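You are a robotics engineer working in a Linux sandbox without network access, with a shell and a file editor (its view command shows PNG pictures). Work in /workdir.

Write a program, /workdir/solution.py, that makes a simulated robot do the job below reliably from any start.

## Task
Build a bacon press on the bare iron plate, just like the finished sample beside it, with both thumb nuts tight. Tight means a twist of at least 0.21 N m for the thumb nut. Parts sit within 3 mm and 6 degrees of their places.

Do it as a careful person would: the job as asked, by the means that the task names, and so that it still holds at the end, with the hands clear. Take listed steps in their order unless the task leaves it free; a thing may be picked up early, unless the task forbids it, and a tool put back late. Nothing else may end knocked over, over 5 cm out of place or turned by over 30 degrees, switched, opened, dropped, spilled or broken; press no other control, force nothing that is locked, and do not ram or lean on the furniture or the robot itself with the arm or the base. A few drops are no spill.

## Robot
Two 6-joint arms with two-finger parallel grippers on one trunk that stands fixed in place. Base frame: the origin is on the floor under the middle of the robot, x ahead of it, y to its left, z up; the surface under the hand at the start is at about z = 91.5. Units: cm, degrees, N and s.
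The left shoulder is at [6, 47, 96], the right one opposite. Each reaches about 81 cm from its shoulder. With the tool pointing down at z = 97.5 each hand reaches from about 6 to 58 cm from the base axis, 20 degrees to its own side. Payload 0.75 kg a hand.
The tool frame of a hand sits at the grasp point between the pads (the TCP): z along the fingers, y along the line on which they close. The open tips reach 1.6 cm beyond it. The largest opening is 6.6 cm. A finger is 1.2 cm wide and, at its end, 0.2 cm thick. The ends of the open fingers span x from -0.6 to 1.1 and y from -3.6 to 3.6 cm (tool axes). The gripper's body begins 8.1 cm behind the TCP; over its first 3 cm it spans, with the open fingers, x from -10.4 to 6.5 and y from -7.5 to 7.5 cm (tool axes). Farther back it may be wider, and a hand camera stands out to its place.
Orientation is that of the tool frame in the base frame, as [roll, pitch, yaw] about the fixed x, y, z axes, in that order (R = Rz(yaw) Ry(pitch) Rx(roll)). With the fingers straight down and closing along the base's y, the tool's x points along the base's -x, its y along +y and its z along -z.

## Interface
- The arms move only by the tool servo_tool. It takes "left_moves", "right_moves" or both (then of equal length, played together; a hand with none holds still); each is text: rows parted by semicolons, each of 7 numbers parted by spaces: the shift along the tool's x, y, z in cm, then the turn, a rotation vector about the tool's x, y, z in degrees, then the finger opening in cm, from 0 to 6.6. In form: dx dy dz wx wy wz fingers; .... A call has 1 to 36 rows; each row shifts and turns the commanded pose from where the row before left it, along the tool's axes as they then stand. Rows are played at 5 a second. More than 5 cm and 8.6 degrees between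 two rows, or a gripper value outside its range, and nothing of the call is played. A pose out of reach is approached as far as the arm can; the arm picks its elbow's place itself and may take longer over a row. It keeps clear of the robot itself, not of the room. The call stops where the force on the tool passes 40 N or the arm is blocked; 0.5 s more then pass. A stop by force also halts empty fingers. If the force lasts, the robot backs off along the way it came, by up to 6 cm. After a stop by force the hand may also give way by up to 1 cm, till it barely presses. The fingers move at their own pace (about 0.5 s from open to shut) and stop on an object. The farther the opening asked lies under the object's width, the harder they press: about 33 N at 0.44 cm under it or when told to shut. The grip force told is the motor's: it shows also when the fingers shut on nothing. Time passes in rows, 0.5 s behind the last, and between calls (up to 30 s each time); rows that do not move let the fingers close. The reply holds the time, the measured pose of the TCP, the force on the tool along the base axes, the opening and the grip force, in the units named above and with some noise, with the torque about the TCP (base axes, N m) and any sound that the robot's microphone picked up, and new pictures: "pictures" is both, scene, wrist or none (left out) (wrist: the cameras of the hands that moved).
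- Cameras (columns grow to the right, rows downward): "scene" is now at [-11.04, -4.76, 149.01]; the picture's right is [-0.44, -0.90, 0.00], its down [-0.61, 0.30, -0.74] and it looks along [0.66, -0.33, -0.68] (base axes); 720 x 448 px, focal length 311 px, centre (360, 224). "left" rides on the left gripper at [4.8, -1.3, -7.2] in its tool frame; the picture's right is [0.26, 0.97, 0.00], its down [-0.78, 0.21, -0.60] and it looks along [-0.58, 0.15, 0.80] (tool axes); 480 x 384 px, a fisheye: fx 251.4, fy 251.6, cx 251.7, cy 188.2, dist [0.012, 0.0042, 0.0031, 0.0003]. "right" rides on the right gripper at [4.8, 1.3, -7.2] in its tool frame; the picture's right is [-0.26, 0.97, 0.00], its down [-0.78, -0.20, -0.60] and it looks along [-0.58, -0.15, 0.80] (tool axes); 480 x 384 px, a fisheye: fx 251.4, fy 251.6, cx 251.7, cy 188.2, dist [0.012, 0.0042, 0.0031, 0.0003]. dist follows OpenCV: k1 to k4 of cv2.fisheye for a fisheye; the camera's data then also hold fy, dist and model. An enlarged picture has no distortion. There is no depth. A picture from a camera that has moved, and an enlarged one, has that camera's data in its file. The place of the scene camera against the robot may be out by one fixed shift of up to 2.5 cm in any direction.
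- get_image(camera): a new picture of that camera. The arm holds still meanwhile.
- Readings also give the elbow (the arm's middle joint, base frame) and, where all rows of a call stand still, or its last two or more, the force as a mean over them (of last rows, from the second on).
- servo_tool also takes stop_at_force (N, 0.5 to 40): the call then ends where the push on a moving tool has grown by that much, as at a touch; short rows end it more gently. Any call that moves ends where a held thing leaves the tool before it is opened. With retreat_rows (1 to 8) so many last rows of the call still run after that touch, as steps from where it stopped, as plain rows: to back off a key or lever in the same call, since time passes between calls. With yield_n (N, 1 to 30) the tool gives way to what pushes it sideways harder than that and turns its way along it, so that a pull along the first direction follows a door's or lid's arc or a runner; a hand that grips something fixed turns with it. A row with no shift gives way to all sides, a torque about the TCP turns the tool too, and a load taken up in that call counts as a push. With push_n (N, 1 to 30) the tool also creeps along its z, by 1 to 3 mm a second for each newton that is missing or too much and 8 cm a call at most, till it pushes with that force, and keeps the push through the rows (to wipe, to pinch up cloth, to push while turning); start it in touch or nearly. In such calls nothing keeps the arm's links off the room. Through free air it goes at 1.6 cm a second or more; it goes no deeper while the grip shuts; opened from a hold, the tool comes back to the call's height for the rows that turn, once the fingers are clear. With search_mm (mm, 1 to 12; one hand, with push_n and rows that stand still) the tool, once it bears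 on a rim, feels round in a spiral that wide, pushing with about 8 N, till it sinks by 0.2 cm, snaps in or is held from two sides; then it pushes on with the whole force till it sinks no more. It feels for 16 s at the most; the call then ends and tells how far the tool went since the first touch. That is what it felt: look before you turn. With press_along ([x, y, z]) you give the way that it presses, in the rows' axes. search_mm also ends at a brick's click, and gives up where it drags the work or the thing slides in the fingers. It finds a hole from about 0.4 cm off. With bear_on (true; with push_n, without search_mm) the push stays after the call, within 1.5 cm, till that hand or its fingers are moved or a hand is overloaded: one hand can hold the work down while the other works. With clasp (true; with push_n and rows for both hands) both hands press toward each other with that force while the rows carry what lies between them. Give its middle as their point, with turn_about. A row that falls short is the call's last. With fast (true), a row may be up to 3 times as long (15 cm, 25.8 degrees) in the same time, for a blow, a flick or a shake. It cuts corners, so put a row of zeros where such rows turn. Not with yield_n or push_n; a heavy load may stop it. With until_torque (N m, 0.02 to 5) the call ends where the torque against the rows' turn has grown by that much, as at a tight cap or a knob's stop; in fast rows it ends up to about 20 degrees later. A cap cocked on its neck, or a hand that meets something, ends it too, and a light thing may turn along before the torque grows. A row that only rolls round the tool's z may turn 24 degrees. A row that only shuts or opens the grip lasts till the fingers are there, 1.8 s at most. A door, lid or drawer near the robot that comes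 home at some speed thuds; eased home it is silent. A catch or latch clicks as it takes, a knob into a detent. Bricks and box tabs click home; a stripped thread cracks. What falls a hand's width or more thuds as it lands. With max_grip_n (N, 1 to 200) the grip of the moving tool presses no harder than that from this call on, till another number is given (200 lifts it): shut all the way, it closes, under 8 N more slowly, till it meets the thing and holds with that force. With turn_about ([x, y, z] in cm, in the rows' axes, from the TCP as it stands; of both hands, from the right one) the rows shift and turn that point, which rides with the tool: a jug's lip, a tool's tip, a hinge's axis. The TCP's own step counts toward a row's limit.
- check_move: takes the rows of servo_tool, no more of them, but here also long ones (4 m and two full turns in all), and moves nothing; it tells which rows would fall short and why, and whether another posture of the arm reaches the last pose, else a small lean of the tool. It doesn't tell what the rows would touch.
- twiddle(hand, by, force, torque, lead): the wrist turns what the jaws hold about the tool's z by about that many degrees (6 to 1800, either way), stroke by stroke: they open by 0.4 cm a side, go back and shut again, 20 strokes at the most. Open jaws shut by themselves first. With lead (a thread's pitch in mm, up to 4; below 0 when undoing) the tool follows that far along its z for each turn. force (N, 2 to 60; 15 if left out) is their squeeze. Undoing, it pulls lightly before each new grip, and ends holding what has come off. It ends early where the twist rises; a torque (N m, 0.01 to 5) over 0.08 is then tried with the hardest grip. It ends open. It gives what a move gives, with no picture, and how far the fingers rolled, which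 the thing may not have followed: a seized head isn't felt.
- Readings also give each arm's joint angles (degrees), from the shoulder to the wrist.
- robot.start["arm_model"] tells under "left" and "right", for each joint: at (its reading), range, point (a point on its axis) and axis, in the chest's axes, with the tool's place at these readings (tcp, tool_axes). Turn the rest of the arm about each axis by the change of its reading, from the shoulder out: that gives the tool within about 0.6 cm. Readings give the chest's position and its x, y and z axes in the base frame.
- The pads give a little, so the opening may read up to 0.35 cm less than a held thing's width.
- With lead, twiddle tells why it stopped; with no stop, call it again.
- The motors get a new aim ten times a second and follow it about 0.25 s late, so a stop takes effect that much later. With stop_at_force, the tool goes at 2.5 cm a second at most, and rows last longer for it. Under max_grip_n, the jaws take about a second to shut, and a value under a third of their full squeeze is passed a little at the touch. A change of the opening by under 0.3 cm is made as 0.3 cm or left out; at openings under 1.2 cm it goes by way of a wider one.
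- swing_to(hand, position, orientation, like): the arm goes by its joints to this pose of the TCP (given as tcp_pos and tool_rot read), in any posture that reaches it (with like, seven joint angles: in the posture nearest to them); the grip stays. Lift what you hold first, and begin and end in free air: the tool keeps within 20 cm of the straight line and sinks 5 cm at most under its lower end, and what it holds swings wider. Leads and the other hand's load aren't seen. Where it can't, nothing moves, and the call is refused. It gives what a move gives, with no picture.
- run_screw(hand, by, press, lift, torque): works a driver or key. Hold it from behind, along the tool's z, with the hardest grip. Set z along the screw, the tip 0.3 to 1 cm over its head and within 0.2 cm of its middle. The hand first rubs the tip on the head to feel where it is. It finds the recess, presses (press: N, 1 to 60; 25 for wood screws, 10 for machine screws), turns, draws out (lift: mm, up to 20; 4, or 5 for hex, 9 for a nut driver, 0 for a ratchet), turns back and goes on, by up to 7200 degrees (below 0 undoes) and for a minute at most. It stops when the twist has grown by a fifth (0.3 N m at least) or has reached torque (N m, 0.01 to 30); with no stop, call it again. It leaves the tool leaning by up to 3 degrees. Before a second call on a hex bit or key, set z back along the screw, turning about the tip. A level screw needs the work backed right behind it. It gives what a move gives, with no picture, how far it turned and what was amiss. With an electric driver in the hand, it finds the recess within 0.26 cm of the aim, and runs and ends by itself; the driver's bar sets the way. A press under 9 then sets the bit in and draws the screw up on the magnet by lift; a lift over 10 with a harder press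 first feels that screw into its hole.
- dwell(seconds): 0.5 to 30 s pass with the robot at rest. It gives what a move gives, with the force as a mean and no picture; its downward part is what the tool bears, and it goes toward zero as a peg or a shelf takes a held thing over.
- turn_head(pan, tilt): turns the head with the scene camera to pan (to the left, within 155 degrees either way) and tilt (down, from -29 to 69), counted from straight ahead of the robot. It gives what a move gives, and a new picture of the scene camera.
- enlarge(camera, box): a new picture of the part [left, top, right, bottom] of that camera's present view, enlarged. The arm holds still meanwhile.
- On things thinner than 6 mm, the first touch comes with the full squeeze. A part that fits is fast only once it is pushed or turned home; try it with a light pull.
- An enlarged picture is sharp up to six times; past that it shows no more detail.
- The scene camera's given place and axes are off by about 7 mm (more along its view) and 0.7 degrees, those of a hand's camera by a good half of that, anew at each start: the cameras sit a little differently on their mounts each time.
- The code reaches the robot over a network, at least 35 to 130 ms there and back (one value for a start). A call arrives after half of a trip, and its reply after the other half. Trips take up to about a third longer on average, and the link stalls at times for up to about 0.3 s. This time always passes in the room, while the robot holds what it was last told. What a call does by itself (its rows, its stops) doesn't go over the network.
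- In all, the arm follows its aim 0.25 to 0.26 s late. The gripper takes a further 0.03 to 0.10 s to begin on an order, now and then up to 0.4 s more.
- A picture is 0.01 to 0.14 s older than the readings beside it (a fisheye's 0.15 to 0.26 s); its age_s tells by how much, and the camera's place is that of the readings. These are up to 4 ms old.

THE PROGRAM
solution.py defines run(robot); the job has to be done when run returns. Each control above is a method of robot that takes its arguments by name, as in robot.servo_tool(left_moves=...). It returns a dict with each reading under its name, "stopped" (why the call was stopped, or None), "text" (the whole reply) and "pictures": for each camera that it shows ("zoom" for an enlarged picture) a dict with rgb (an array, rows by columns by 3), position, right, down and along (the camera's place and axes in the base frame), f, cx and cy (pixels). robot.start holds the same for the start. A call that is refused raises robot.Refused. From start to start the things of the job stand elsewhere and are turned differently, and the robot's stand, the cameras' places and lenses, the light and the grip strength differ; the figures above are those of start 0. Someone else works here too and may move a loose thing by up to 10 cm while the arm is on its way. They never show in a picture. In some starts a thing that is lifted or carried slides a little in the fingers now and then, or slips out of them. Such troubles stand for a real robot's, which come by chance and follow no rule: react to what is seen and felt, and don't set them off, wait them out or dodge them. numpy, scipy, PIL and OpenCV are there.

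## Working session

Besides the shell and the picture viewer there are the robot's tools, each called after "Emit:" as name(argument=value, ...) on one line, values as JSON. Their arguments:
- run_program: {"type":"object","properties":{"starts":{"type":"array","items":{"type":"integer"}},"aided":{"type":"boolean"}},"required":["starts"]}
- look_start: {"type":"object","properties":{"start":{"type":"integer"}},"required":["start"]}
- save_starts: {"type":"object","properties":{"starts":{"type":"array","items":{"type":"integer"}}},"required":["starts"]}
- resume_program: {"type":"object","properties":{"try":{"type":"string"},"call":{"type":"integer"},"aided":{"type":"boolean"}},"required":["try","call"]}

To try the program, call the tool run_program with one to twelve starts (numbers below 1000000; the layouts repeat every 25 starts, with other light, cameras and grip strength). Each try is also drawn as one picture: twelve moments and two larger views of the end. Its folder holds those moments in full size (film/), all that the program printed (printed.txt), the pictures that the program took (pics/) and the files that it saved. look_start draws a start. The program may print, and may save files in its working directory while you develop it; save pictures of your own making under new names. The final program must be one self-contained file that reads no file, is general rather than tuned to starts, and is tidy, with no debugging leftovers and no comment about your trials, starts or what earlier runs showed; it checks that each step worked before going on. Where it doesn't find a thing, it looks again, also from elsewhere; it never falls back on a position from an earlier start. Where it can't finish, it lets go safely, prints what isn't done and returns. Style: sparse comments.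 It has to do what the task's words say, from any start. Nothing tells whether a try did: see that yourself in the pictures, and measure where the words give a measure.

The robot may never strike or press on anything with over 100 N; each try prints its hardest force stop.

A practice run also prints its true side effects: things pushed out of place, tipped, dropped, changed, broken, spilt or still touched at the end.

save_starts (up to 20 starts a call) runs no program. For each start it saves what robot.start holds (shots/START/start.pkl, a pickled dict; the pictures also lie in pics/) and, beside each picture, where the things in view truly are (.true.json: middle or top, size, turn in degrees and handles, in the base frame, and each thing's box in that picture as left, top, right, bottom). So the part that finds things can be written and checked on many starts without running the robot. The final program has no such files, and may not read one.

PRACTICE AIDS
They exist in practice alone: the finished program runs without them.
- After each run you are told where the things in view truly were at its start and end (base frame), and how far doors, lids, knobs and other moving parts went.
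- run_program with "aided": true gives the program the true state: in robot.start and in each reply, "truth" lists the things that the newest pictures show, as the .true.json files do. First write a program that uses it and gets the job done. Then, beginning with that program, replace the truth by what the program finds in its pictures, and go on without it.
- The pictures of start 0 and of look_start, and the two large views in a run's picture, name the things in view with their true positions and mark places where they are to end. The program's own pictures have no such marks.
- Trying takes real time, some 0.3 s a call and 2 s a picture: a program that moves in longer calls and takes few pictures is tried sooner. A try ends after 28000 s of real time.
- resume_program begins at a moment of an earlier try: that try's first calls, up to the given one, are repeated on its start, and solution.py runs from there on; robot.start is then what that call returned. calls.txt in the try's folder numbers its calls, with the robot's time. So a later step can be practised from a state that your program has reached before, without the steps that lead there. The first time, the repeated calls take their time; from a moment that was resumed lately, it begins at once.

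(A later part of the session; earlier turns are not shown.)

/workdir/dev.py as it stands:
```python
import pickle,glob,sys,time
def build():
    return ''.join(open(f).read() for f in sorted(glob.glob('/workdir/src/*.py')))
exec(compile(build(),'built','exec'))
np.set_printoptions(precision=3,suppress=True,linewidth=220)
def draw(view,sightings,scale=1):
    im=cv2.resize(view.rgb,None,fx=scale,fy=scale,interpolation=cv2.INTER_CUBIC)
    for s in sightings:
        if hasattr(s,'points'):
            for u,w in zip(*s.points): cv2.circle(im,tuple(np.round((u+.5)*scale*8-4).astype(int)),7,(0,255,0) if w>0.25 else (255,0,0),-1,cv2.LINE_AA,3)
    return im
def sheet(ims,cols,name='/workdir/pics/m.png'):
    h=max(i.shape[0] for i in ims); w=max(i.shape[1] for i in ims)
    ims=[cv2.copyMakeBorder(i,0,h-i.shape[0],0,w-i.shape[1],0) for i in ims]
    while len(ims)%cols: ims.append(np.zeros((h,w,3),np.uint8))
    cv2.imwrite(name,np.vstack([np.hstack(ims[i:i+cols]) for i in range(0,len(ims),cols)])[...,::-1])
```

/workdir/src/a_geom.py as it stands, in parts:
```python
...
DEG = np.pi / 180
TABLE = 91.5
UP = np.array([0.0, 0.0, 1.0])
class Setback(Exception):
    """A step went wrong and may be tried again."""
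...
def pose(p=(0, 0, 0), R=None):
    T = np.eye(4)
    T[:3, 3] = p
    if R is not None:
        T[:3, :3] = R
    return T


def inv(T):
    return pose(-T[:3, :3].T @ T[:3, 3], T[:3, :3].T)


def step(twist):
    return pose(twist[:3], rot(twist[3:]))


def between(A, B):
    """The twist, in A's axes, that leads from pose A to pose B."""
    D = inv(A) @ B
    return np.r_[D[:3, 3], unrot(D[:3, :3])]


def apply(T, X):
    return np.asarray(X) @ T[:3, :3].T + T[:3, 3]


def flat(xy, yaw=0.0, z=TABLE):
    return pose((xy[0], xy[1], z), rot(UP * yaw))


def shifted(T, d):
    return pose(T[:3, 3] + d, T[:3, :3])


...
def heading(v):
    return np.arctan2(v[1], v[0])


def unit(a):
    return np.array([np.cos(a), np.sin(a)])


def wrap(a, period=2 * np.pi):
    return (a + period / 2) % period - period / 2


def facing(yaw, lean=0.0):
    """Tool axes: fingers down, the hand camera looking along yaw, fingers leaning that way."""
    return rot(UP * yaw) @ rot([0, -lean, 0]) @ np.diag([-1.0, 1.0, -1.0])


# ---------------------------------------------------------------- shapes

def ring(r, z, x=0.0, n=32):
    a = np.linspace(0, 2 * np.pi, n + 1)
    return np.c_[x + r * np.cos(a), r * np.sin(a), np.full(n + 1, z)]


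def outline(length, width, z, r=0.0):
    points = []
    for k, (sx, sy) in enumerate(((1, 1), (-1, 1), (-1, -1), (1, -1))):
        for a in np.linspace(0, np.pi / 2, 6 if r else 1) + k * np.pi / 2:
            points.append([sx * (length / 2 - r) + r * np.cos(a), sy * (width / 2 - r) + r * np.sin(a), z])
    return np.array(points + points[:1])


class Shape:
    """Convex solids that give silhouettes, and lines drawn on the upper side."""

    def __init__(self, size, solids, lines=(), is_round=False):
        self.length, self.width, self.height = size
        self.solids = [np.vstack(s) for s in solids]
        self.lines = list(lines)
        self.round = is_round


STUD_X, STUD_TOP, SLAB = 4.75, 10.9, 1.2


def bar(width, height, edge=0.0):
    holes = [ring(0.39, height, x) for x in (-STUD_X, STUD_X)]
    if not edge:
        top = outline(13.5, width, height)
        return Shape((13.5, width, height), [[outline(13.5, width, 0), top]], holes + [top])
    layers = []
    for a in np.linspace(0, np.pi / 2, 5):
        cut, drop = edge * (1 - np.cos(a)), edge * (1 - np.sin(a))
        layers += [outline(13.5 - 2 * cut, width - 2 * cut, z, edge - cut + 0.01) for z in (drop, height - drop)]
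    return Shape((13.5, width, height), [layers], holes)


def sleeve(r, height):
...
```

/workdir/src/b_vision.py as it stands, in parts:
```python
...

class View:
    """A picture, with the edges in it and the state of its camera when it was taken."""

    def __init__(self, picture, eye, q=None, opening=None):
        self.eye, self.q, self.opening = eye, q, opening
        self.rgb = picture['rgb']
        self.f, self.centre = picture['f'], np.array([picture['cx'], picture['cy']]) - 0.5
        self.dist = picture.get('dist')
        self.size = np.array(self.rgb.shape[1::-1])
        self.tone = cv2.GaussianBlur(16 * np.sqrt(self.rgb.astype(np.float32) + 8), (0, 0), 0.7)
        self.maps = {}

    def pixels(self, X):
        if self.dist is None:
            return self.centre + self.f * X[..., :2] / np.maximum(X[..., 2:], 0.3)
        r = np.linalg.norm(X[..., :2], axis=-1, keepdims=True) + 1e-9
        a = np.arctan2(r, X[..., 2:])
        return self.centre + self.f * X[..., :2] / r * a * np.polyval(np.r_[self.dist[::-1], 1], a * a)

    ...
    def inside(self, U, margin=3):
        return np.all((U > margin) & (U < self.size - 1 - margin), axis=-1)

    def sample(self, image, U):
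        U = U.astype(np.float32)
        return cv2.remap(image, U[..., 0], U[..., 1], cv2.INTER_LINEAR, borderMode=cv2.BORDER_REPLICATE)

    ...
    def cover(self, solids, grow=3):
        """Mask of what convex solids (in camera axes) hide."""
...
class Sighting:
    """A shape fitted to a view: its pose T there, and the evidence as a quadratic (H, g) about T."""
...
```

```bash
cd /workdir && python3 - <<'EOF'
s=open('src/a_geom.py').read()
s=s[:s.index('# ---------------------------------------------------------------- shapes')]
s+='''# ---------------------------------------------------------------- shapes

STUD_X, STUD_TOP, SLAB = 4.75, 10.9, 1.2
FINGER_TIP = 1.6


def outline(length, width, r, z, x=0.0):
    """A closed rectangle with rounded corners at height z."""
    points = [[x + sx * (length / 2 - r) + r * np.cos(a), sy * (width / 2 - r) + r * np.sin(a), z]
              for k, (sx, sy) in enumerate(((1, 1), (-1, 1), (-1, -1), (1, -1)))
              for a in np.linspace(k, k + 1, 7 if r else 1) * np.pi / 2]
    return np.array(points + points[:1])


def ring(r, z, x=0.0):
    a = np.linspace(0, 2 * np.pi, 33)
    return np.c_[x + r * np.cos(a), r * np.sin(a), np.full(len(a), z)]


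class Block:
    """An upright box with rounded corners, for clearances and for what hides the view."""

    def __init__(self, length, width, r, height, x=0.0):
        self.core, self.r, self.height, self.x = np.array([length, width]) / 2 - r, r, height, x
        self.solid = np.vstack([outline(length, width, r, z, x) for z in (0, height)])

    def distance(self, X):
        side = np.linalg.norm(np.maximum(np.abs(X[..., :2] - [self.x, 0]) - self.core, 0), axis=-1) - self.r
        above = X[..., 2] - self.height
        return np.hypot(np.maximum(side, 0), np.maximum(above, 0)) + np.minimum(np.maximum(side, above), 0)


class Shape:
    """Convex solids that give silhouettes, and lines drawn on the upper side."""

    def __init__(self, size, solids, lines=(), corner=0.0):
        self.length, self.width, self.height = size
        self.solids, self.lines = [np.vstack(s) for s in solids], list(lines)
        self.round = self.length == self.width
        self.blocks = [Block(self.length, self.width, self.width / 2 if self.round else corner, self.height)]
        half = np.array([self.length, self.width]) / 2
        spread = np.vstack([ring(half[0], 0)[:32:4]] if self.round else
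                           [np.linspace([-half[0], y, 0], [half[0], y, 0], 11) for y in (-half[1], 0, half[1])])
        self.foot = np.vstack([spread, np.zeros(3)])


def bar(width, height, edge=0.0):
    holes = [ring(0.39, height, x) for x in (-STUD_X, STUD_X)]
    if not edge:
        top = outline(13.5, width, 0, height)
        return Shape((13.5, width, height), [[outline(13.5, width, 0, 0), top]], holes + [top])
    layers = []
    for a in np.linspace(0, np.pi / 2, 5):
        cut, drop = edge * (1 - np.cos(a)), edge * (1 - np.sin(a))
        layers += [outline(13.5 - 2 * cut, width - 2 * cut, edge - cut + 0.01, z) for z in (drop, height - drop)]
    return Shape((13.5, width, height), [layers], holes)


def sleeve(r, height):
    layers = [ring(r - 0.05, 0), ring(r, 0.05), ring(r, height - 0.05), ring(r - 0.05, height)]
    return Shape((2 * r, 2 * r, height), [layers], [ring(0.48, height), ring(0.35, height - 0.12), layers[-1]])


def plate(stack=SLAB):
    """The iron plate, with parts stacked on it up to the given height."""
    slab = [outline(17, 9.5, 1.2, 0), outline(17, 9.5, 1.2, SLAB - 0.1), outline(16.8, 9.3, 1.1, SLAB)]
    studs = [[ring(0.3, stack, x), ring(0.3, STUD_TOP - 0.15, x), ring(0.2, STUD_TOP, x)]
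             for x in (-STUD_X, STUD_X) if stack < STUD_TOP - 0.5]
    shape = Shape((17, 9.5, SLAB), [slab] + studs, corner=1.2)
    shape.blocks += [Block(0.6, 0.6, 0.3, STUD_TOP, x) for x in (-STUD_X, STUD_X)]
    shape.stack = [Block(13.5, width, 0, min(stack, top)) for width, top in ((5.2, 2.4), (3.6, 6.1), (2.8, 12))
                   if stack > SLAB]
    shape.blocks += shape.stack
    return shape


SHAPES = {
    'plate': plate(), 'sample': plate(11.2),
    'weight': bar(5.2, 1.2), 'shield': bar(3.6, 1.0), 'grip': bar(2.8, 2.0, 0.5),
    'spacer': sleeve(0.95, 3.4), 'ferrule': sleeve(1.05, 1.6),
    'nut': Shape((2.8, 2.8, 1.5), [[ring(1.35, 0.5), ring(1.35, 1.42), ring(1.3, 1.5)]],
                 [ring(0.34, 1.5), ring(1.3, 1.5)]),
}


def finger(sign, opening, z):
    """Corners of a finger's section at depth z of the tool frame: outer and inner front, inner and outer back."""
    up = FINGER_TIP - z
    front, back = 0.9 + 0.19 * up, -0.13 - 0.36 * up
    inner, outer = sign * (opening / 2 + 0.098 * up), sign * (opening / 2 + 0.1 + 0.45 * up)
    return np.array([[front, outer, z], [front, inner, z], [back, inner, z], [back, outer, z]])


def finger_edges(opening):
    lines = [np.vstack([finger(s, opening, -3)[0], finger(s, opening, FINGER_TIP)[:3], finger(s, opening, -3)[2]])
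             for s in (-1, 1)]
    return Shape((opening, 1, 0), [], lines)


def lattice(low, high, gap):
    axes = [np.linspace(a, b, int(np.ceil((b - a) / gap)) + 1) for a, b in zip(low, high)]
    return np.stack(np.meshgrid(*axes, indexing='ij'), -1).reshape(-1, len(axes))


GRIPPER_BODY = np.vstack([lattice((-10.4, -7.5, -8.1), (6.5, 7.5, -8.1), 1.3),
                          lattice((-10.4, -7.5, -11), (6.5, 7.5, -11), 2.5),
                          lattice((4.0, -2, -6.8), (5.8, 2, -6.8), 1.3),
                          lattice((-5, -4, -21), (5, 4, -14), 4)])
'''
open('src/a_geom.py','w').write(s)
s=open('src/b_vision.py').read()
s=s.replace('''    """A picture, with the edges in it and the state of its camera when it was taken."""

    def __init__(self, picture, eye, q=None, opening=None):
        self.eye, self.q, self.opening = eye, q, opening
''','''    """A picture, with its lens and the edges in it."""

    def __init__(self, picture):
''')
open('src/b_vision.py','w').write(s)
EOF
cat > src/c_belief.py <<'EOF'


# ---------------------------------------------------------------- estimates

def nudged(value, twist):
    return value @ step(twist) if value.ndim == 2 else value + twist


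class Belief:
    """Poses and joint offsets, six numbers each, with their common covariance (a Kalman filter)."""

    def __init__(self):
        self.value, self.slot, self.P = {}, {}, np.zeros((0, 0))

    def reset(self, key, value, sigma):
        if key not in self.slot:
            self.slot[key] = len(self.P) + np.arange(6)
            self.P = np.pad(self.P, (0, 6))
        self.P[self.slot[key]] = self.P[:, self.slot[key]] = 0
        self.value[key] = value
        self.loosen(key, sigma)

    def loosen(self, key, sigma):
        self.P[self.slot[key], self.slot[key]] += np.square(sigma)

    def predict(self, model):
        T, J = model(self.value), np.zeros((6, len(self.P)))
        for key, slot in self.slot.items():
            for i, e in zip(slot, 1e-5 * np.eye(6)):
                J[:, i] = between(T, model({**self.value, key: nudged(self.value[key], e)})) / 1e-5
        return T, J

    def update(self, model, sighting, floor):
        """Takes in a sighting of model(values), trusting it no further than the covariance floor."""
        soften = np.linalg.inv(np.eye(6) + sighting.H @ floor)
        H, g = soften @ sighting.H, soften @ sighting.g
        before, change = self.value, np.zeros(len(self.P))
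        for _ in range(2):
            T, J = self.predict(model)
            gain = self.P @ J.T @ np.linalg.inv(np.eye(6) + H @ J @ self.P @ J.T)
            change = gain @ (g - H @ (between(sighting.T, T) - J @ change))
            self.value = {key: nudged(before[key], change[slot]) for key, slot in self.slot.items()}
        self.P = self.P - gain @ H @ J @ self.P
        self.P = (self.P + self.P.T) / 2


def on_top(spread, turn):
    """Doubt about a thing that stands on a level surface."""
    return np.array([spread, spread, 0, 0, 0, turn * DEG])


class Thing:
    """Something whose pose is kept in the belief, relative to what carries it (a hand, the plate or nothing)."""

    def __init__(self, belief, kind):
        self.belief, self.kind, self.shape, self.carrier = belief, kind, SHAPES[kind], None

    def put(self, T, sigma, carrier=None):
        self.carrier = carrier
        self.belief.reset(self, T, sigma * np.r_[np.ones(5), not self.shape.round])

    def locate(self, values=None):
        values = values or self.belief.value
        return self.carrier.locate(values) @ values[self] if self.carrier else values[self]

    @property
    def xy(self):
        return self.locate()[:2, 3]

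    def distance(self, X):
        X = apply(inv(self.locate()), X)
        return np.min([block.distance(X) for block in self.shape.blocks], axis=0)
EOF
cat > src/d_arm.py <<'EOF'


# ---------------------------------------------------------------- arms

JOINTS = [0, 1, 3, 4, 5, 6]
FRICTION = np.array([0.12, 0.85, 0.45, 0.12, 0.25, 0.15]) * DEG  # half of the band in which a joint sticks
SPARED = np.array([0, 0.6, 0, 0.3, 0, 0]) * DEG  # smaller moves of these joints are left to the others
STRAIGHTEST = 38 * DEG


def about_y(a):
    return np.array([[np.cos(a), 0, np.sin(a)], [0, 1, 0], [-np.sin(a), 0, np.cos(a)]])


def about_z(a):
    return np.array([[np.cos(a), -np.sin(a), 0], [np.sin(a), np.cos(a), 0], [0, 0, 1]])


class Arm:
    """One arm. q is what the motors read, order is what they were told, locate() is where the tool truly is."""

    def __init__(self, robot, side, belief):
        self.robot, self.side, self.belief = robot, side, belief
        start, model = robot.start, robot.start['arm_model'][side]
        points, angles = np.array(model['point']), np.array(model['at']) * DEG
        self.shoulder = points[1] + start['chest position']
        upper = about_z(-angles[0]) @ (points[3] - points[1])
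        self.bend = np.arctan2(upper[0], upper[2]) - angles[1]
        self.upper, self.fore, self.hand = np.linalg.norm([upper, points[5] - points[3], model['tcp'] - points[5]], axis=1)
        self.limits = (np.array(model['range'])[JOINTS] + [5, -5]) * DEG
        self.limits[2:5] = [STRAIGHTEST, self.limits[2, 1]], [-80 * DEG, 80 * DEG], [20 * DEG, self.limits[4, 1]]
        self.read(start)
        self.order, self.opening = self.q.copy(), self.width
        self.edges = np.array([0, -0.65, 0.1, 0, -0.1, 0]) * DEG + np.outer([-1, 1], FRICTION)
        self.held, self.calibrated = None, False
        self.home = pose(self.shoulder + [24, 0, 23], facing(0))

        self.lens = View(start['pictures'][side])
        self.mount, self.offsets, self.base = ((side, name) for name in ('mount', 'offsets', 'base'))
        belief.reset(self.mount, inv(self.forward(self.q)) @ camera_pose(start['pictures'][side]),
                     [0.4] * 3 + [0.3 * DEG] * 3)
        belief.reset(self.offsets, np.zeros(6), np.array([1, 1, 1, 2.5, 2.5, 3]) * DEG)
        belief.reset(self.base, pose(), [0.2, 0.2, 0.3] + [0.05 * DEG] * 3)

    def forward(self, q):
        turn, fore = about_z(q[0]), about_y(q[1] + q[2])
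        wrist = self.shoulder + turn @ (self.upper * about_y(q[1] + self.bend)[:, 2] + self.fore * fore[:, 2])
        R = turn @ fore @ about_z(q[3]) @ about_y(q[4]) @ about_z(q[5])
        return pose(wrist + self.hand * R[:, 2], R)

    def backward(self, T):
        w = T[:3, 3] - self.hand * T[:3, 2] - self.shoulder
        d, pitch = np.linalg.norm(w), np.arctan2(np.hypot(w[0], w[1]), w[2])
        above, below = (np.arccos(np.clip((a * a + d * d - b * b) / (2 * a * d), -1, 1))
                        for a, b in ((self.upper, self.fore), (self.fore, self.upper)))
        R = (about_z(heading(w)) @ about_y(pitch + below)).T @ T[:3, :3]
        return np.array([heading(w), pitch - above - self.bend, above + below + self.bend,
                         heading(R[:, 2]), np.arccos(np.clip(R[2, 2], -1, 1)), np.arctan2(R[2, 1], -R[2, 0])])

    def locate(self, values=None, q=None):
        values = values or self.belief.value
        return values[self.base] @ self.forward((self.q if q is None else q) + values[self.offsets])

    def camera(self, values=None):
        return self.locate(values) @ (values or self.belief.value)[self.mount]

    def joints_for(self, T):
        return wrap(self.backward(inv(self.belief.value[self.base]) @ T) - self.belief.value[self.offsets])

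    def reaches(self, T, spare=0.0):
        q, spare = self.joints_for(T), spare * DEG * np.array([0, 0, 1, 1, 1, 2])
        return bool(np.all((q > self.limits[:, 0] + spare) & (q < self.limits[:, 1] - spare)))

    def radius(self, xy):
        return np.linalg.norm(np.asarray(xy)[..., :2] - self.shoulder[:2], axis=-1)

    def outward(self, xy):
        return heading(np.asarray(xy)[:2] - self.shoulder[:2])

    def raised(self, T, level):
        """The pose lifted to a level over the table, and drawn in as far as the reach demands."""
        T = shifted(T, UP * max(0.0, TABLE + level - T[2, 3]))
        inward = -np.r_[unit(self.outward(T[:3, 3] - self.hand * T[:3, 2])), 0]
        while self.joints_for(T)[2] < STRAIGHTEST and self.radius(T[:3, 3]) > 20:
            T = shifted(T, 0.5 * inward)
        return T

    def cloud(self, opening, load=None):
        """Points, in the tool frame, that stand for the hand and for a load given as (shape, pose)."""
        points = [GRIPPER_BODY] + [finger(s, opening, z) for s in (-1, 1) for z in np.linspace(FINGER_TIP, -6, 8)]
        return np.vstack(points + ([apply(load[1], load[0].foot)] if load else []))

    def read(self, reply):
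        R = Rotation.from_euler('xyz', reply[self.side + '_tool_rot'], degrees=True).as_matrix()
        self.q = self.backward(pose(reply[self.side + '_tcp_pos'], R))
        self.width = reply[self.side + '_gripper_width']
        self.twist = -float(np.dot(reply[self.side + '_ft_torque'], R[:, 2]))

    def rows_between(self, a, b):
        twist = between(self.forward(a), self.forward(b))
        rolls_only = np.allclose(a[:5], b[:5])
        if np.linalg.norm(twist[:3]) < 4.95 and np.linalg.norm(twist[3:]) < (23.9 if rolls_only else 8.5) * DEG:
            return [np.r_[twist[:3], twist[3:] / DEG, self.opening]]
        return self.rows_between(a, (a + b) / 2) + self.rows_between((a + b) / 2, b)

    def play(self, orders, **options):
        """Sends joint orders as rows. Returns why the arm stopped early, if it did."""
        rows = [row for a, b in zip([self.order] + orders, orders) for row in self.rows_between(a, b)]
        before = self.q
        for i in range(0, len(rows), 36):
            text = ';'.join(' '.join('%.4f' % v for v in row) for row in rows[i:i + 36])
            reply = self.robot.servo_tool(**{self.side + '_moves': text}, **options)
            self.read(reply)
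            if reply['stopped']:
                break
        self.order = self.q + self.edges.mean(0) if reply['stopped'] else orders[-1]
        posture = np.abs(self.q - before)[:5].max()
        self.belief.loosen(self.offsets, np.full(6, 0.1 * DEG) * np.sqrt(posture))
        return reply['stopped']

    def follow(self, path, learn=True, **options):
        """Goes through joint positions, ordering each joint as far ahead as its friction needs."""
        lead, way, run = self.order - self.q, np.zeros(6, int), np.zeros(6)
        orders, last = [], self.q
        for q in path:
            moves = np.abs(q - last) > 0.03 * DEG
            turn = np.where(moves, np.sign(q - last), way).astype(int)
            run = np.where(turn == way, run, 0) + np.where(moves, np.abs(q - last), 0)
            way, last = turn, np.where(moves, q, last)
            lead = np.where(way == 0, lead, self.edges[(way + 1) // 2, range(6)])
            orders.append(q + lead)
        stopped = self.play(orders + orders[-1:], **options)
        if stopped:
            raise Setback('the %s arm stopped: %s' % (self.side, stopped))
        if learn:
            miss = np.clip(path[-1] - self.q, -1.5 * DEG, 1.5 * DEG) * (way != 0)
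            self.edges += 0.6 * miss * np.where(run > 3 * DEG, 1, np.array([way < 0, way > 0]))
            middle, half = self.edges.mean(0), np.clip(np.diff(self.edges, axis=0)[0] / 2, 0.6 * FRICTION, 1.6 * FRICTION)
            self.edges = middle + np.outer([-1, 1], half)

    def pace(self, a, b, stride):
        """Joint positions on the way from a to b, about a stride of the tool apart."""
        poses = [self.forward(a + (b - a) * t) for t in np.linspace(0, 1, 7)]
        steps = np.array([between(A, B) for A, B in zip(poses, poses[1:])])
        count = 6 * max(np.linalg.norm(steps[:, :3], axis=1).max() / stride,
                        np.linalg.norm(steps[:, 3:], axis=1).max() / (7.5 * DEG))
        return list(np.linspace(a, b, int(np.ceil(count)) + 1)[1:])

    def slide(self, T, stride=1.5, **options):
        """Moves the tool in a straight line."""
        A = self.locate()
        twist = between(A, T)
        count = int(max(1, np.ceil(np.linalg.norm(twist[:3]) / stride), np.ceil(np.linalg.norm(twist[3:]) / (6 * DEG))))
        poses = [A @ step(twist * t) for t in np.linspace(0, 1, count + 1)[1:]]
        if not all(self.reaches(P, -4) for P in poses):
            raise Setback('a move is out of the %s arm\'s reach' % self.side)
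        self.follow([self.joints_for(P) for P in poses], **options)

    def inch(self, T, point, **options):
        """A short, exact move. Returns by how much the given point of the tool misses its place."""
        q = self.joints_for(T)
        spared = np.abs(q - self.q) < SPARED
        at = pose(point)
        J = np.stack([between(T @ at, self.locate(q=q + e) @ at) for e in 1e-4 * np.eye(6)], 1) / 1e-4
        J = J / np.array([0.02, 0.02, 0.04, 0.5 * DEG, 0.5 * DEG, 0.15 * DEG])[:, None]
        q[~spared] += np.linalg.lstsq(J[:, ~spared], J[:, spared] @ (q - self.q)[spared], rcond=None)[0]
        q[spared] = self.q[spared]
        self.follow(self.pace(self.q, q, 0.4) or [q], **options)
        return apply(self.locate(), point) - apply(T, point)

    def settle(self, T, point, across, along=0.25):
        for _ in range(4):
            miss = self.inch(T, point)
            if np.hypot(*miss[:2]) < across and abs(miss[2]) < along:
                break

    def grip(self, opening):
        self.opening = opening
        self.play([self.order])
EOF
python3 - <<'EOF'
s=open('/workdir/src/b_vision.py').read()
s=s.replace('''class View:''','''def camera_pose(picture):
    axes = Rotation.from_matrix(np.c_[picture['right'], picture['down'], picture['along']])
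    return pose(picture['position'], axes.as_matrix())


class View:''')
open('/workdir/src/b_vision.py','w').write(s)
EOF
cat > src/e_survey.py <<'EOF'


# ---------------------------------------------------------------- the view from the head

WORK_LOW, WORK_HIGH = np.array([24.0, -68.0]), np.array([69.0, 38.0])
# Brightness against the table top, and the log ratios of red to green and of green to blue.
COLOURS = {'plate': (0.17, 0.05, 0.06), 'sample': (0.17, 0.05, 0.06), 'weight': (0.35, 0.02, 0.01),
           'shield': (0.41, 0.47, 0.36), 'grip': (0.33, 0.25, 0.23), 'spacer': (0.7, 0.0, 0.0),
           'ferrule': (0.5, 0.2, 0.62), 'nut': (0.46, 0.21, 0.66), 'table': (0.95, 0.0, 0.0)}


def stitched(tiles, f, low, high):
    """One picture, with the table top equally bright all over, from enlarged parts of one view."""
    size = np.ceil((high - low) * f).astype(int)
    rays = low + (lattice((0, 0), size - 1, 1).reshape(*size, 2).swapaxes(0, 1) + 0.5) / f
    total, weights = np.zeros((*size[::-1], 3), np.float32), np.full((*size[::-1], 1), 1e-6, np.float32)
    for tile in tiles:
        view = View(tile)
        U = view.centre + view.f * rays
        rgb = view.sample(view.rgb, U).astype(np.float32)
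        weight = np.clip(np.minimum(U, view.size - 1 - U).min(-1, keepdims=True), 0, 30).astype(np.float32)
        shared = (weight[..., 0] > 0) & (weights[..., 0] > 1)
        gain = (total / weights)[shared].sum() / rgb[shared].sum() if shared.any() else 1.0
        total += gain * rgb * weight
        weights += weight
    rgb = total / weights
    grey = rgb.min(2)
    white = np.median(rgb[grey > 0.8 * np.percentile(grey, 90)], axis=0)
    return {'rgb': rgb * (200 / white), 'f': f, 'cx': -low[0] * f, 'cy': -low[1] * f}


class Overview(View):
    """The stitched picture of the work area, and the search for things in it."""

    def __init__(self, picture, camera):
        super().__init__(picture)
        self.camera = camera
        logs = np.log((cv2.GaussianBlur(self.rgb, (0, 0), 1.0) + 2) / 200)
        self.colour = np.dstack([np.log(np.exp(logs).mean(2)), -np.diff(logs, axis=2)])
        self.bare = cv2.morphologyEx((self.likeness('table') > 0.3).astype(np.uint8), cv2.MORPH_OPEN, np.ones((5, 5)))
        _, labels, stats, _ = cv2.connectedComponentsWithStats(self.bare)
        top = (labels == 1 + stats[1:, cv2.CC_STAT_AREA].argmax()).astype(np.uint8)
        self.table = cv2.fillConvexPoly(np.zeros_like(top), cv2.convexHull(cv2.findNonZero(top)), 1)
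        self.unclaimed = self.table > 0

    def likeness(self, kind):
        bright, red, blue = COLOURS[kind]
        spread = np.array([0.27, 0.07 + 0.1 * red, 0.07 + 0.15 * blue], np.float32)
        return np.exp(-0.5 * (((self.colour - np.float32([np.log(bright), red, blue])) / spread) ** 2).sum(2))

    def at(self, image, X):
        U = self.pixels(apply(inv(self.camera()), X))
        return self.sample(image, U.reshape(len(X), -1, 2)).reshape(U.shape[:-1]) * self.inside(U, 0)

    def on_table(self, X):
        """Whether points lie on the top; the table's front face looks the same, hence the second test."""
        return (self.at(self.table, X) > 0) & (self.at(self.table, X - 3.5 * UP) > 0)

    def solids(self, blocks, T):
        return [apply(inv(self.camera()) @ T, block.solid) for block in blocks]

    def claim(self, shape, T):
        self.unclaimed &= ~self.cover(self.solids(shape.blocks, T), 2)

    def fit(self, kind, shape, T, sigma):
        """(merit, pose) of a shape that is fitted near the pose T."""
        hidden = self.cover(self.solids(getattr(shape, 'stack', []), T))
        free = self.unclaimed | (self.table == 0)
        found = Sighting(self, shape, inv(self.camera()) @ T, np.diag(sigma ** 2), hidden | ~free)
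        T = self.camera() @ found.T
        face = self.cover(self.solids(shape.blocks[:1], T), 0) & ~hidden & free
        colour = self.likeness(kind)[face].mean() if face.any() else 0.0
        return found.score * min(1.0, colour / 0.35, found.seen / 0.45), T

    def find_long(self, kind, shape):
        """The best (merit, pose) for a bar or a plate: a patch of its colour first, then its edges."""
        cell = 1 / 3
        grid = lattice(WORK_LOW, WORK_HIGH, cell)
        grid = np.c_[grid, np.full(len(grid), TABLE + 0.7 * shape.height)].reshape(len(np.unique(grid[:, 0])), -1, 3)
        patch = self.at(self.likeness(kind) * self.unclaimed, grid).astype(np.float32)
        near = lattice((-12, -12), (12, 12), cell).reshape(73, 73, 2)
        yaws, answers = np.arange(0, 180, 7.5) * DEG, []
        for yaw in yaws:
            beyond = (np.abs(near @ about_z(yaw)[:2, :2]) - [shape.length / 2, shape.width / 2]).max(2)
            inner, band = beyond < 0, (beyond > 0.8) & (beyond < 2)
            answers.append(cv2.filter2D(patch, -1, inner / inner.sum() - 0.7 * band / band.sum(),
                                        borderType=cv2.BORDER_CONSTANT))
        answers, fits = np.array(answers), []
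        for _ in range(1 if kind == 'plate' else 2):
            k, i, j = np.unravel_index(answers.argmax(), answers.shape)
            fits.append(self.fit(kind, shape, flat(grid[i, j], yaws[k]), on_top(1.0, 5)))
            answers[:, np.linalg.norm(grid - grid[i, j], axis=2) < 5] = -1
        return max(fits, key=lambda fit: fit[0])

    def specks(self):
        """Rays to small things that nothing known accounts for."""
        grey = np.float32(self.tone.min(2))
        gx, gy = (cv2.Sobel(grey, -1, *d, scale=1 / 8) * self.unclaimed for d in ((1, 0), (0, 1)))
        size = np.sqrt(gx ** 2 + gy ** 2) + 4
        xx, xy, yy = (cv2.GaussianBlur(a * b / size ** 2, (0, 0), 10) for a, b in ((gx, gx), (gx, gy), (gy, gy)))
        corner = (xx + yy) / 2 - np.hypot((xx - yy) / 2, xy)
        v, u = np.nonzero((corner == cv2.dilate(corner, np.ones((15, 15)))) & (corner > 0.006) & self.unclaimed)
        order = np.argsort(-corner[v, u])[:25]
        return self.rays(np.c_[u, v][order]) @ self.camera()[:3, :3].T

    def find_round(self, wanted):
        """Poses of small round parts, as (kind, pose), given how many of each kind there are."""
        fits, eye = [], self.camera()[:3, 3]
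        for ray in self.specks():
            for kind in set(wanted):
                xy = (eye + ray * (TABLE + 0.7 * SHAPES[kind].height - eye[2]) / ray[2])[:2]
                if np.all((xy > WORK_LOW) & (xy < WORK_HIGH)):
                    fits.append((*self.fit(kind, SHAPES[kind], flat(xy), on_top(0.8, 0)), kind))
        found, wanted = [], list(wanted)
        for merit, T, kind in sorted(fits, key=lambda fit: -fit[0]):
            if merit > 0.42 and kind in wanted and all(np.linalg.norm((T - B)[:2, 3]) > 1.8 for _, B in found):
                wanted.remove(kind)
                found.append((kind, T))
                self.claim(SHAPES[kind], T)
        return found
EOF
cat > t2.py <<'EOF'
from dev import *
for s in (map(int,sys.argv[1:]) if sys.argv[1:] else range(12)):
    L=pickle.load(open(f'runs/012_start{s}/log.pkl','rb')); Z=[r for n,k,r in L if n=='enlarge']
    t0=time.time(); C=camera_pose(Z[0]['pictures']['zoom'])
    X=apply(inv(C),lattice((26,-64,TABLE),(66,36,TABLE+2),100)); d=X[:,:2]/X[:,2:]
    o=Overview(stitched([r['pictures']['zoom'] for r in Z],900,d.min(0),d.max(0)),lambda:C)
    truth={(t['name'].split()[-1],tuple(t['centre'][:2])) for r in Z for t in r['truth']}
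    out=[]
    for k in ('plate','sample','weight','shield','grip'):
        m,T=o.find_long(k,SHAPES[k]); o.claim(SHAPES[k],T); out.append((k,T,m))
    t1=time.time(); fit=o.fit; fits=[]
    def f(kind,*a): r=fit(kind,*a); fits.append((round(r[0],2),kind,r[1][:2,3].round(0))); return r
    o.fit=f
    out+=[(k,T,0) for k,T in o.find_round(['spacer','ferrule','nut']*2)]
    print(s,len(out),'%.1f %.1f'%(t1-t0,time.time()-t1),len(fits)//3,[ '%.2f'%m for k,T,m in out[:5]],[(float(m),k[0]) for m,k,_ in sorted(fits,key=lambda x:-x[0])[:11]])
    E=np.array([min((T[:2,3]-xy for kk,xy in truth if kk==k),key=np.linalg.norm,default=(np.nan,np.nan)) for k,T,m in out if k!='sample'])
    print('   err',np.median(E,0),np.abs(E-np.median(E,0)).max())
    im=np.clip(o.rgb,0,255).astype(np.uint8); im[~o.unclaimed]=im[~o.unclaimed]*[.6,1,.6]; cv2.imwrite(f'pics/o{s}.png',im[...,::-1])
EOF
python3 t2.py
```

```text
0 11 1.2 1.6 22 ['0.54', '0.71', '0.58', '0.57', '0.66'] [(0.74, 'f'), (0.74, 'f'), (0.62, 's'), (0.62, 's'), (0.57, 'n'), (0.56, 's'), (0.56, 'n'), (0.56, 'n'), (0.55, 'n'), (0.3700000047683716, 'n'), (0.3400000035762787, 's')]
   err [ 2.727 -0.672] 1.9298547331871356
1 11 1.4 1.6 23 ['0.55', '0.69', '0.72', '0.74', '0.75'] [(0.75, 'f'), (0.75, 'f'), (0.7200000286102295, 'f'), (0.69, 's'), (0.68, 's'), (0.67, 'n'), (0.66, 'n'), (0.63, 'n'), (0.63, 'n'), (0.61, 's'), (0.3700000047683716, 's')]
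   err [ 0.363 -0.538] 1.030278627222395
2 10 1.2 1.4 21 ['0.72', '0.74', '0.74', '0.77', '0.82'] [(0.8, 'f'), (0.75, 'f'), (0.72, 'n'), (0.72, 'n'), (0.68, 's'), (0.68, 's'), (0.66, 'n'), (0.66, 'n'), (0.33000001311302185, 's'), (0.33000001311302185, 'n'), (0.33000001311302185, 'n')]
   err [1.74  0.766] 0.777254531331671
3 11 1.2 1.5 21 ['0.74', '0.75', '0.75', '0.77', '0.79'] [(0.8, 'f'), (0.76, 'f'), (0.73, 's'), (0.73, 's'), (0.71, 's'), (0.68, 'n'), (0.68, 'n'), (0.68, 'n'), (0.67, 'n'), (0.3499999940395355, 'n'), (0.30000001192092896, 'n')]
   err [ 1.142 -1.431] 0.7626016675695575
4 11 1.2 1.3 18 ['0.57', '0.60', '0.70', '0.71', '0.77'] [(0.75, 'f'), (0.73, 'f'), (0.72, 'n'), (0.72, 'n'), (0.72, 'n'), (0.72, 'n'), (0.72, 's'), (0.7, 's'), (0.67, 's'), (0.3100000023841858, 's'), (0.31, 'f')]
   err [-0.514 -0.021] 0.41603211772952875
5 11 1.3 1.6 23 ['0.63', '0.72', '0.72', '0.75', '0.87'] [(0.7900000214576721, 'f'), (0.78, 'f'), (0.74, 'n'), (0.72, 's'), (0.71, 'n'), (0.69, 's'), (0.69, 's'), (0.3, 'f'), (0.2800000011920929, 's'), (0.27000001072883606, 'n'), (0.26, 'f')]
   err [ 1.742 -1.134] 0.3212916327136419
6 11 1.2 1.6 22 ['0.63', '0.79', '0.80', '0.78', '0.80'] [(0.8, 'f'), (0.76, 'f'), (0.73, 's'), (0.72, 's'), (0.71, 'n'), (0.71, 'n'), (0.7, 'n'), (0.69, 'n'), (0.66, 's'), (0.66, 's'), (0.30000001192092896, 'n')]
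   err [ 1.36  -0.842] 0.5790309081857421
7 11 1.4 1.7 23 ['0.75', '0.71', '0.75', '0.72', '0.78'] [(0.75, 'f'), (0.74, 'f'), (0.69, 'n'), (0.69, 'n'), (0.68, 's'), (0.67, 'n'), (0.66, 'n'), (0.66, 's'), (0.65, 's'), (0.37, 's'), (0.30000001192092896, 'n')]
   err [ 0.937 -0.965] 1.191587901989342
8 11 1.2 1.4 20 ['0.60', '0.78', '0.76', '0.77', '0.88'] [(0.77, 'f'), (0.76, 's'), (0.74, 'n'), (0.74, 'n'), (0.7200000286102295, 'f'), (0.7, 'n'), (0.7, 'n'), (0.66, 's'), (0.66, 's'), (0.54, 's'), (0.35, 'f')]
   err [0.87  0.306] 0.5159974785413093
9 10 1.3 1.7 22 ['0.54', '0.70', '0.72', '0.75', '0.79'] [(0.77, 'f'), (0.7400000095367432, 'f'), (0.72, 'n'), (0.72, 'n'), (0.7, 'n'), (0.7, 'n'), (0.66, 's'), (0.3700000047683716, 's'), (0.35, 's'), (0.31, 'f'), (0.31, 's')]
   err [ 0.417 -0.576] 0.9094590535127551
10 11 1.3 1.5 20 ['0.57', '0.71', '0.75', '0.75', '0.81'] [(0.77, 'f'), (0.77, 'f'), (0.73, 's'), (0.67, 'n'), (0.64, 'n'), (0.59, 's'), (0.3400000035762787, 's'), (0.34, 's'), (0.3199999928474426, 'n'), (0.29, 's'), (0.25, 'n')]
   err [ 0.599 -1.713] 0.6868655291404551
11 11 1.3 1.5 21 ['0.58', '0.76', '0.75', '0.75', '0.85'] [(0.77, 'f'), (0.73, 'f'), (0.72, 'n'), (0.72, 'n'), (0.7, 's'), (0.68, 'n'), (0.68, 'n'), (0.65, 's'), (0.38999998569488525, 's'), (0.3700000047683716, 's'), (0.36000001430511475, 'n')]
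   err [0.864 0.461] 0.616886572778089
```

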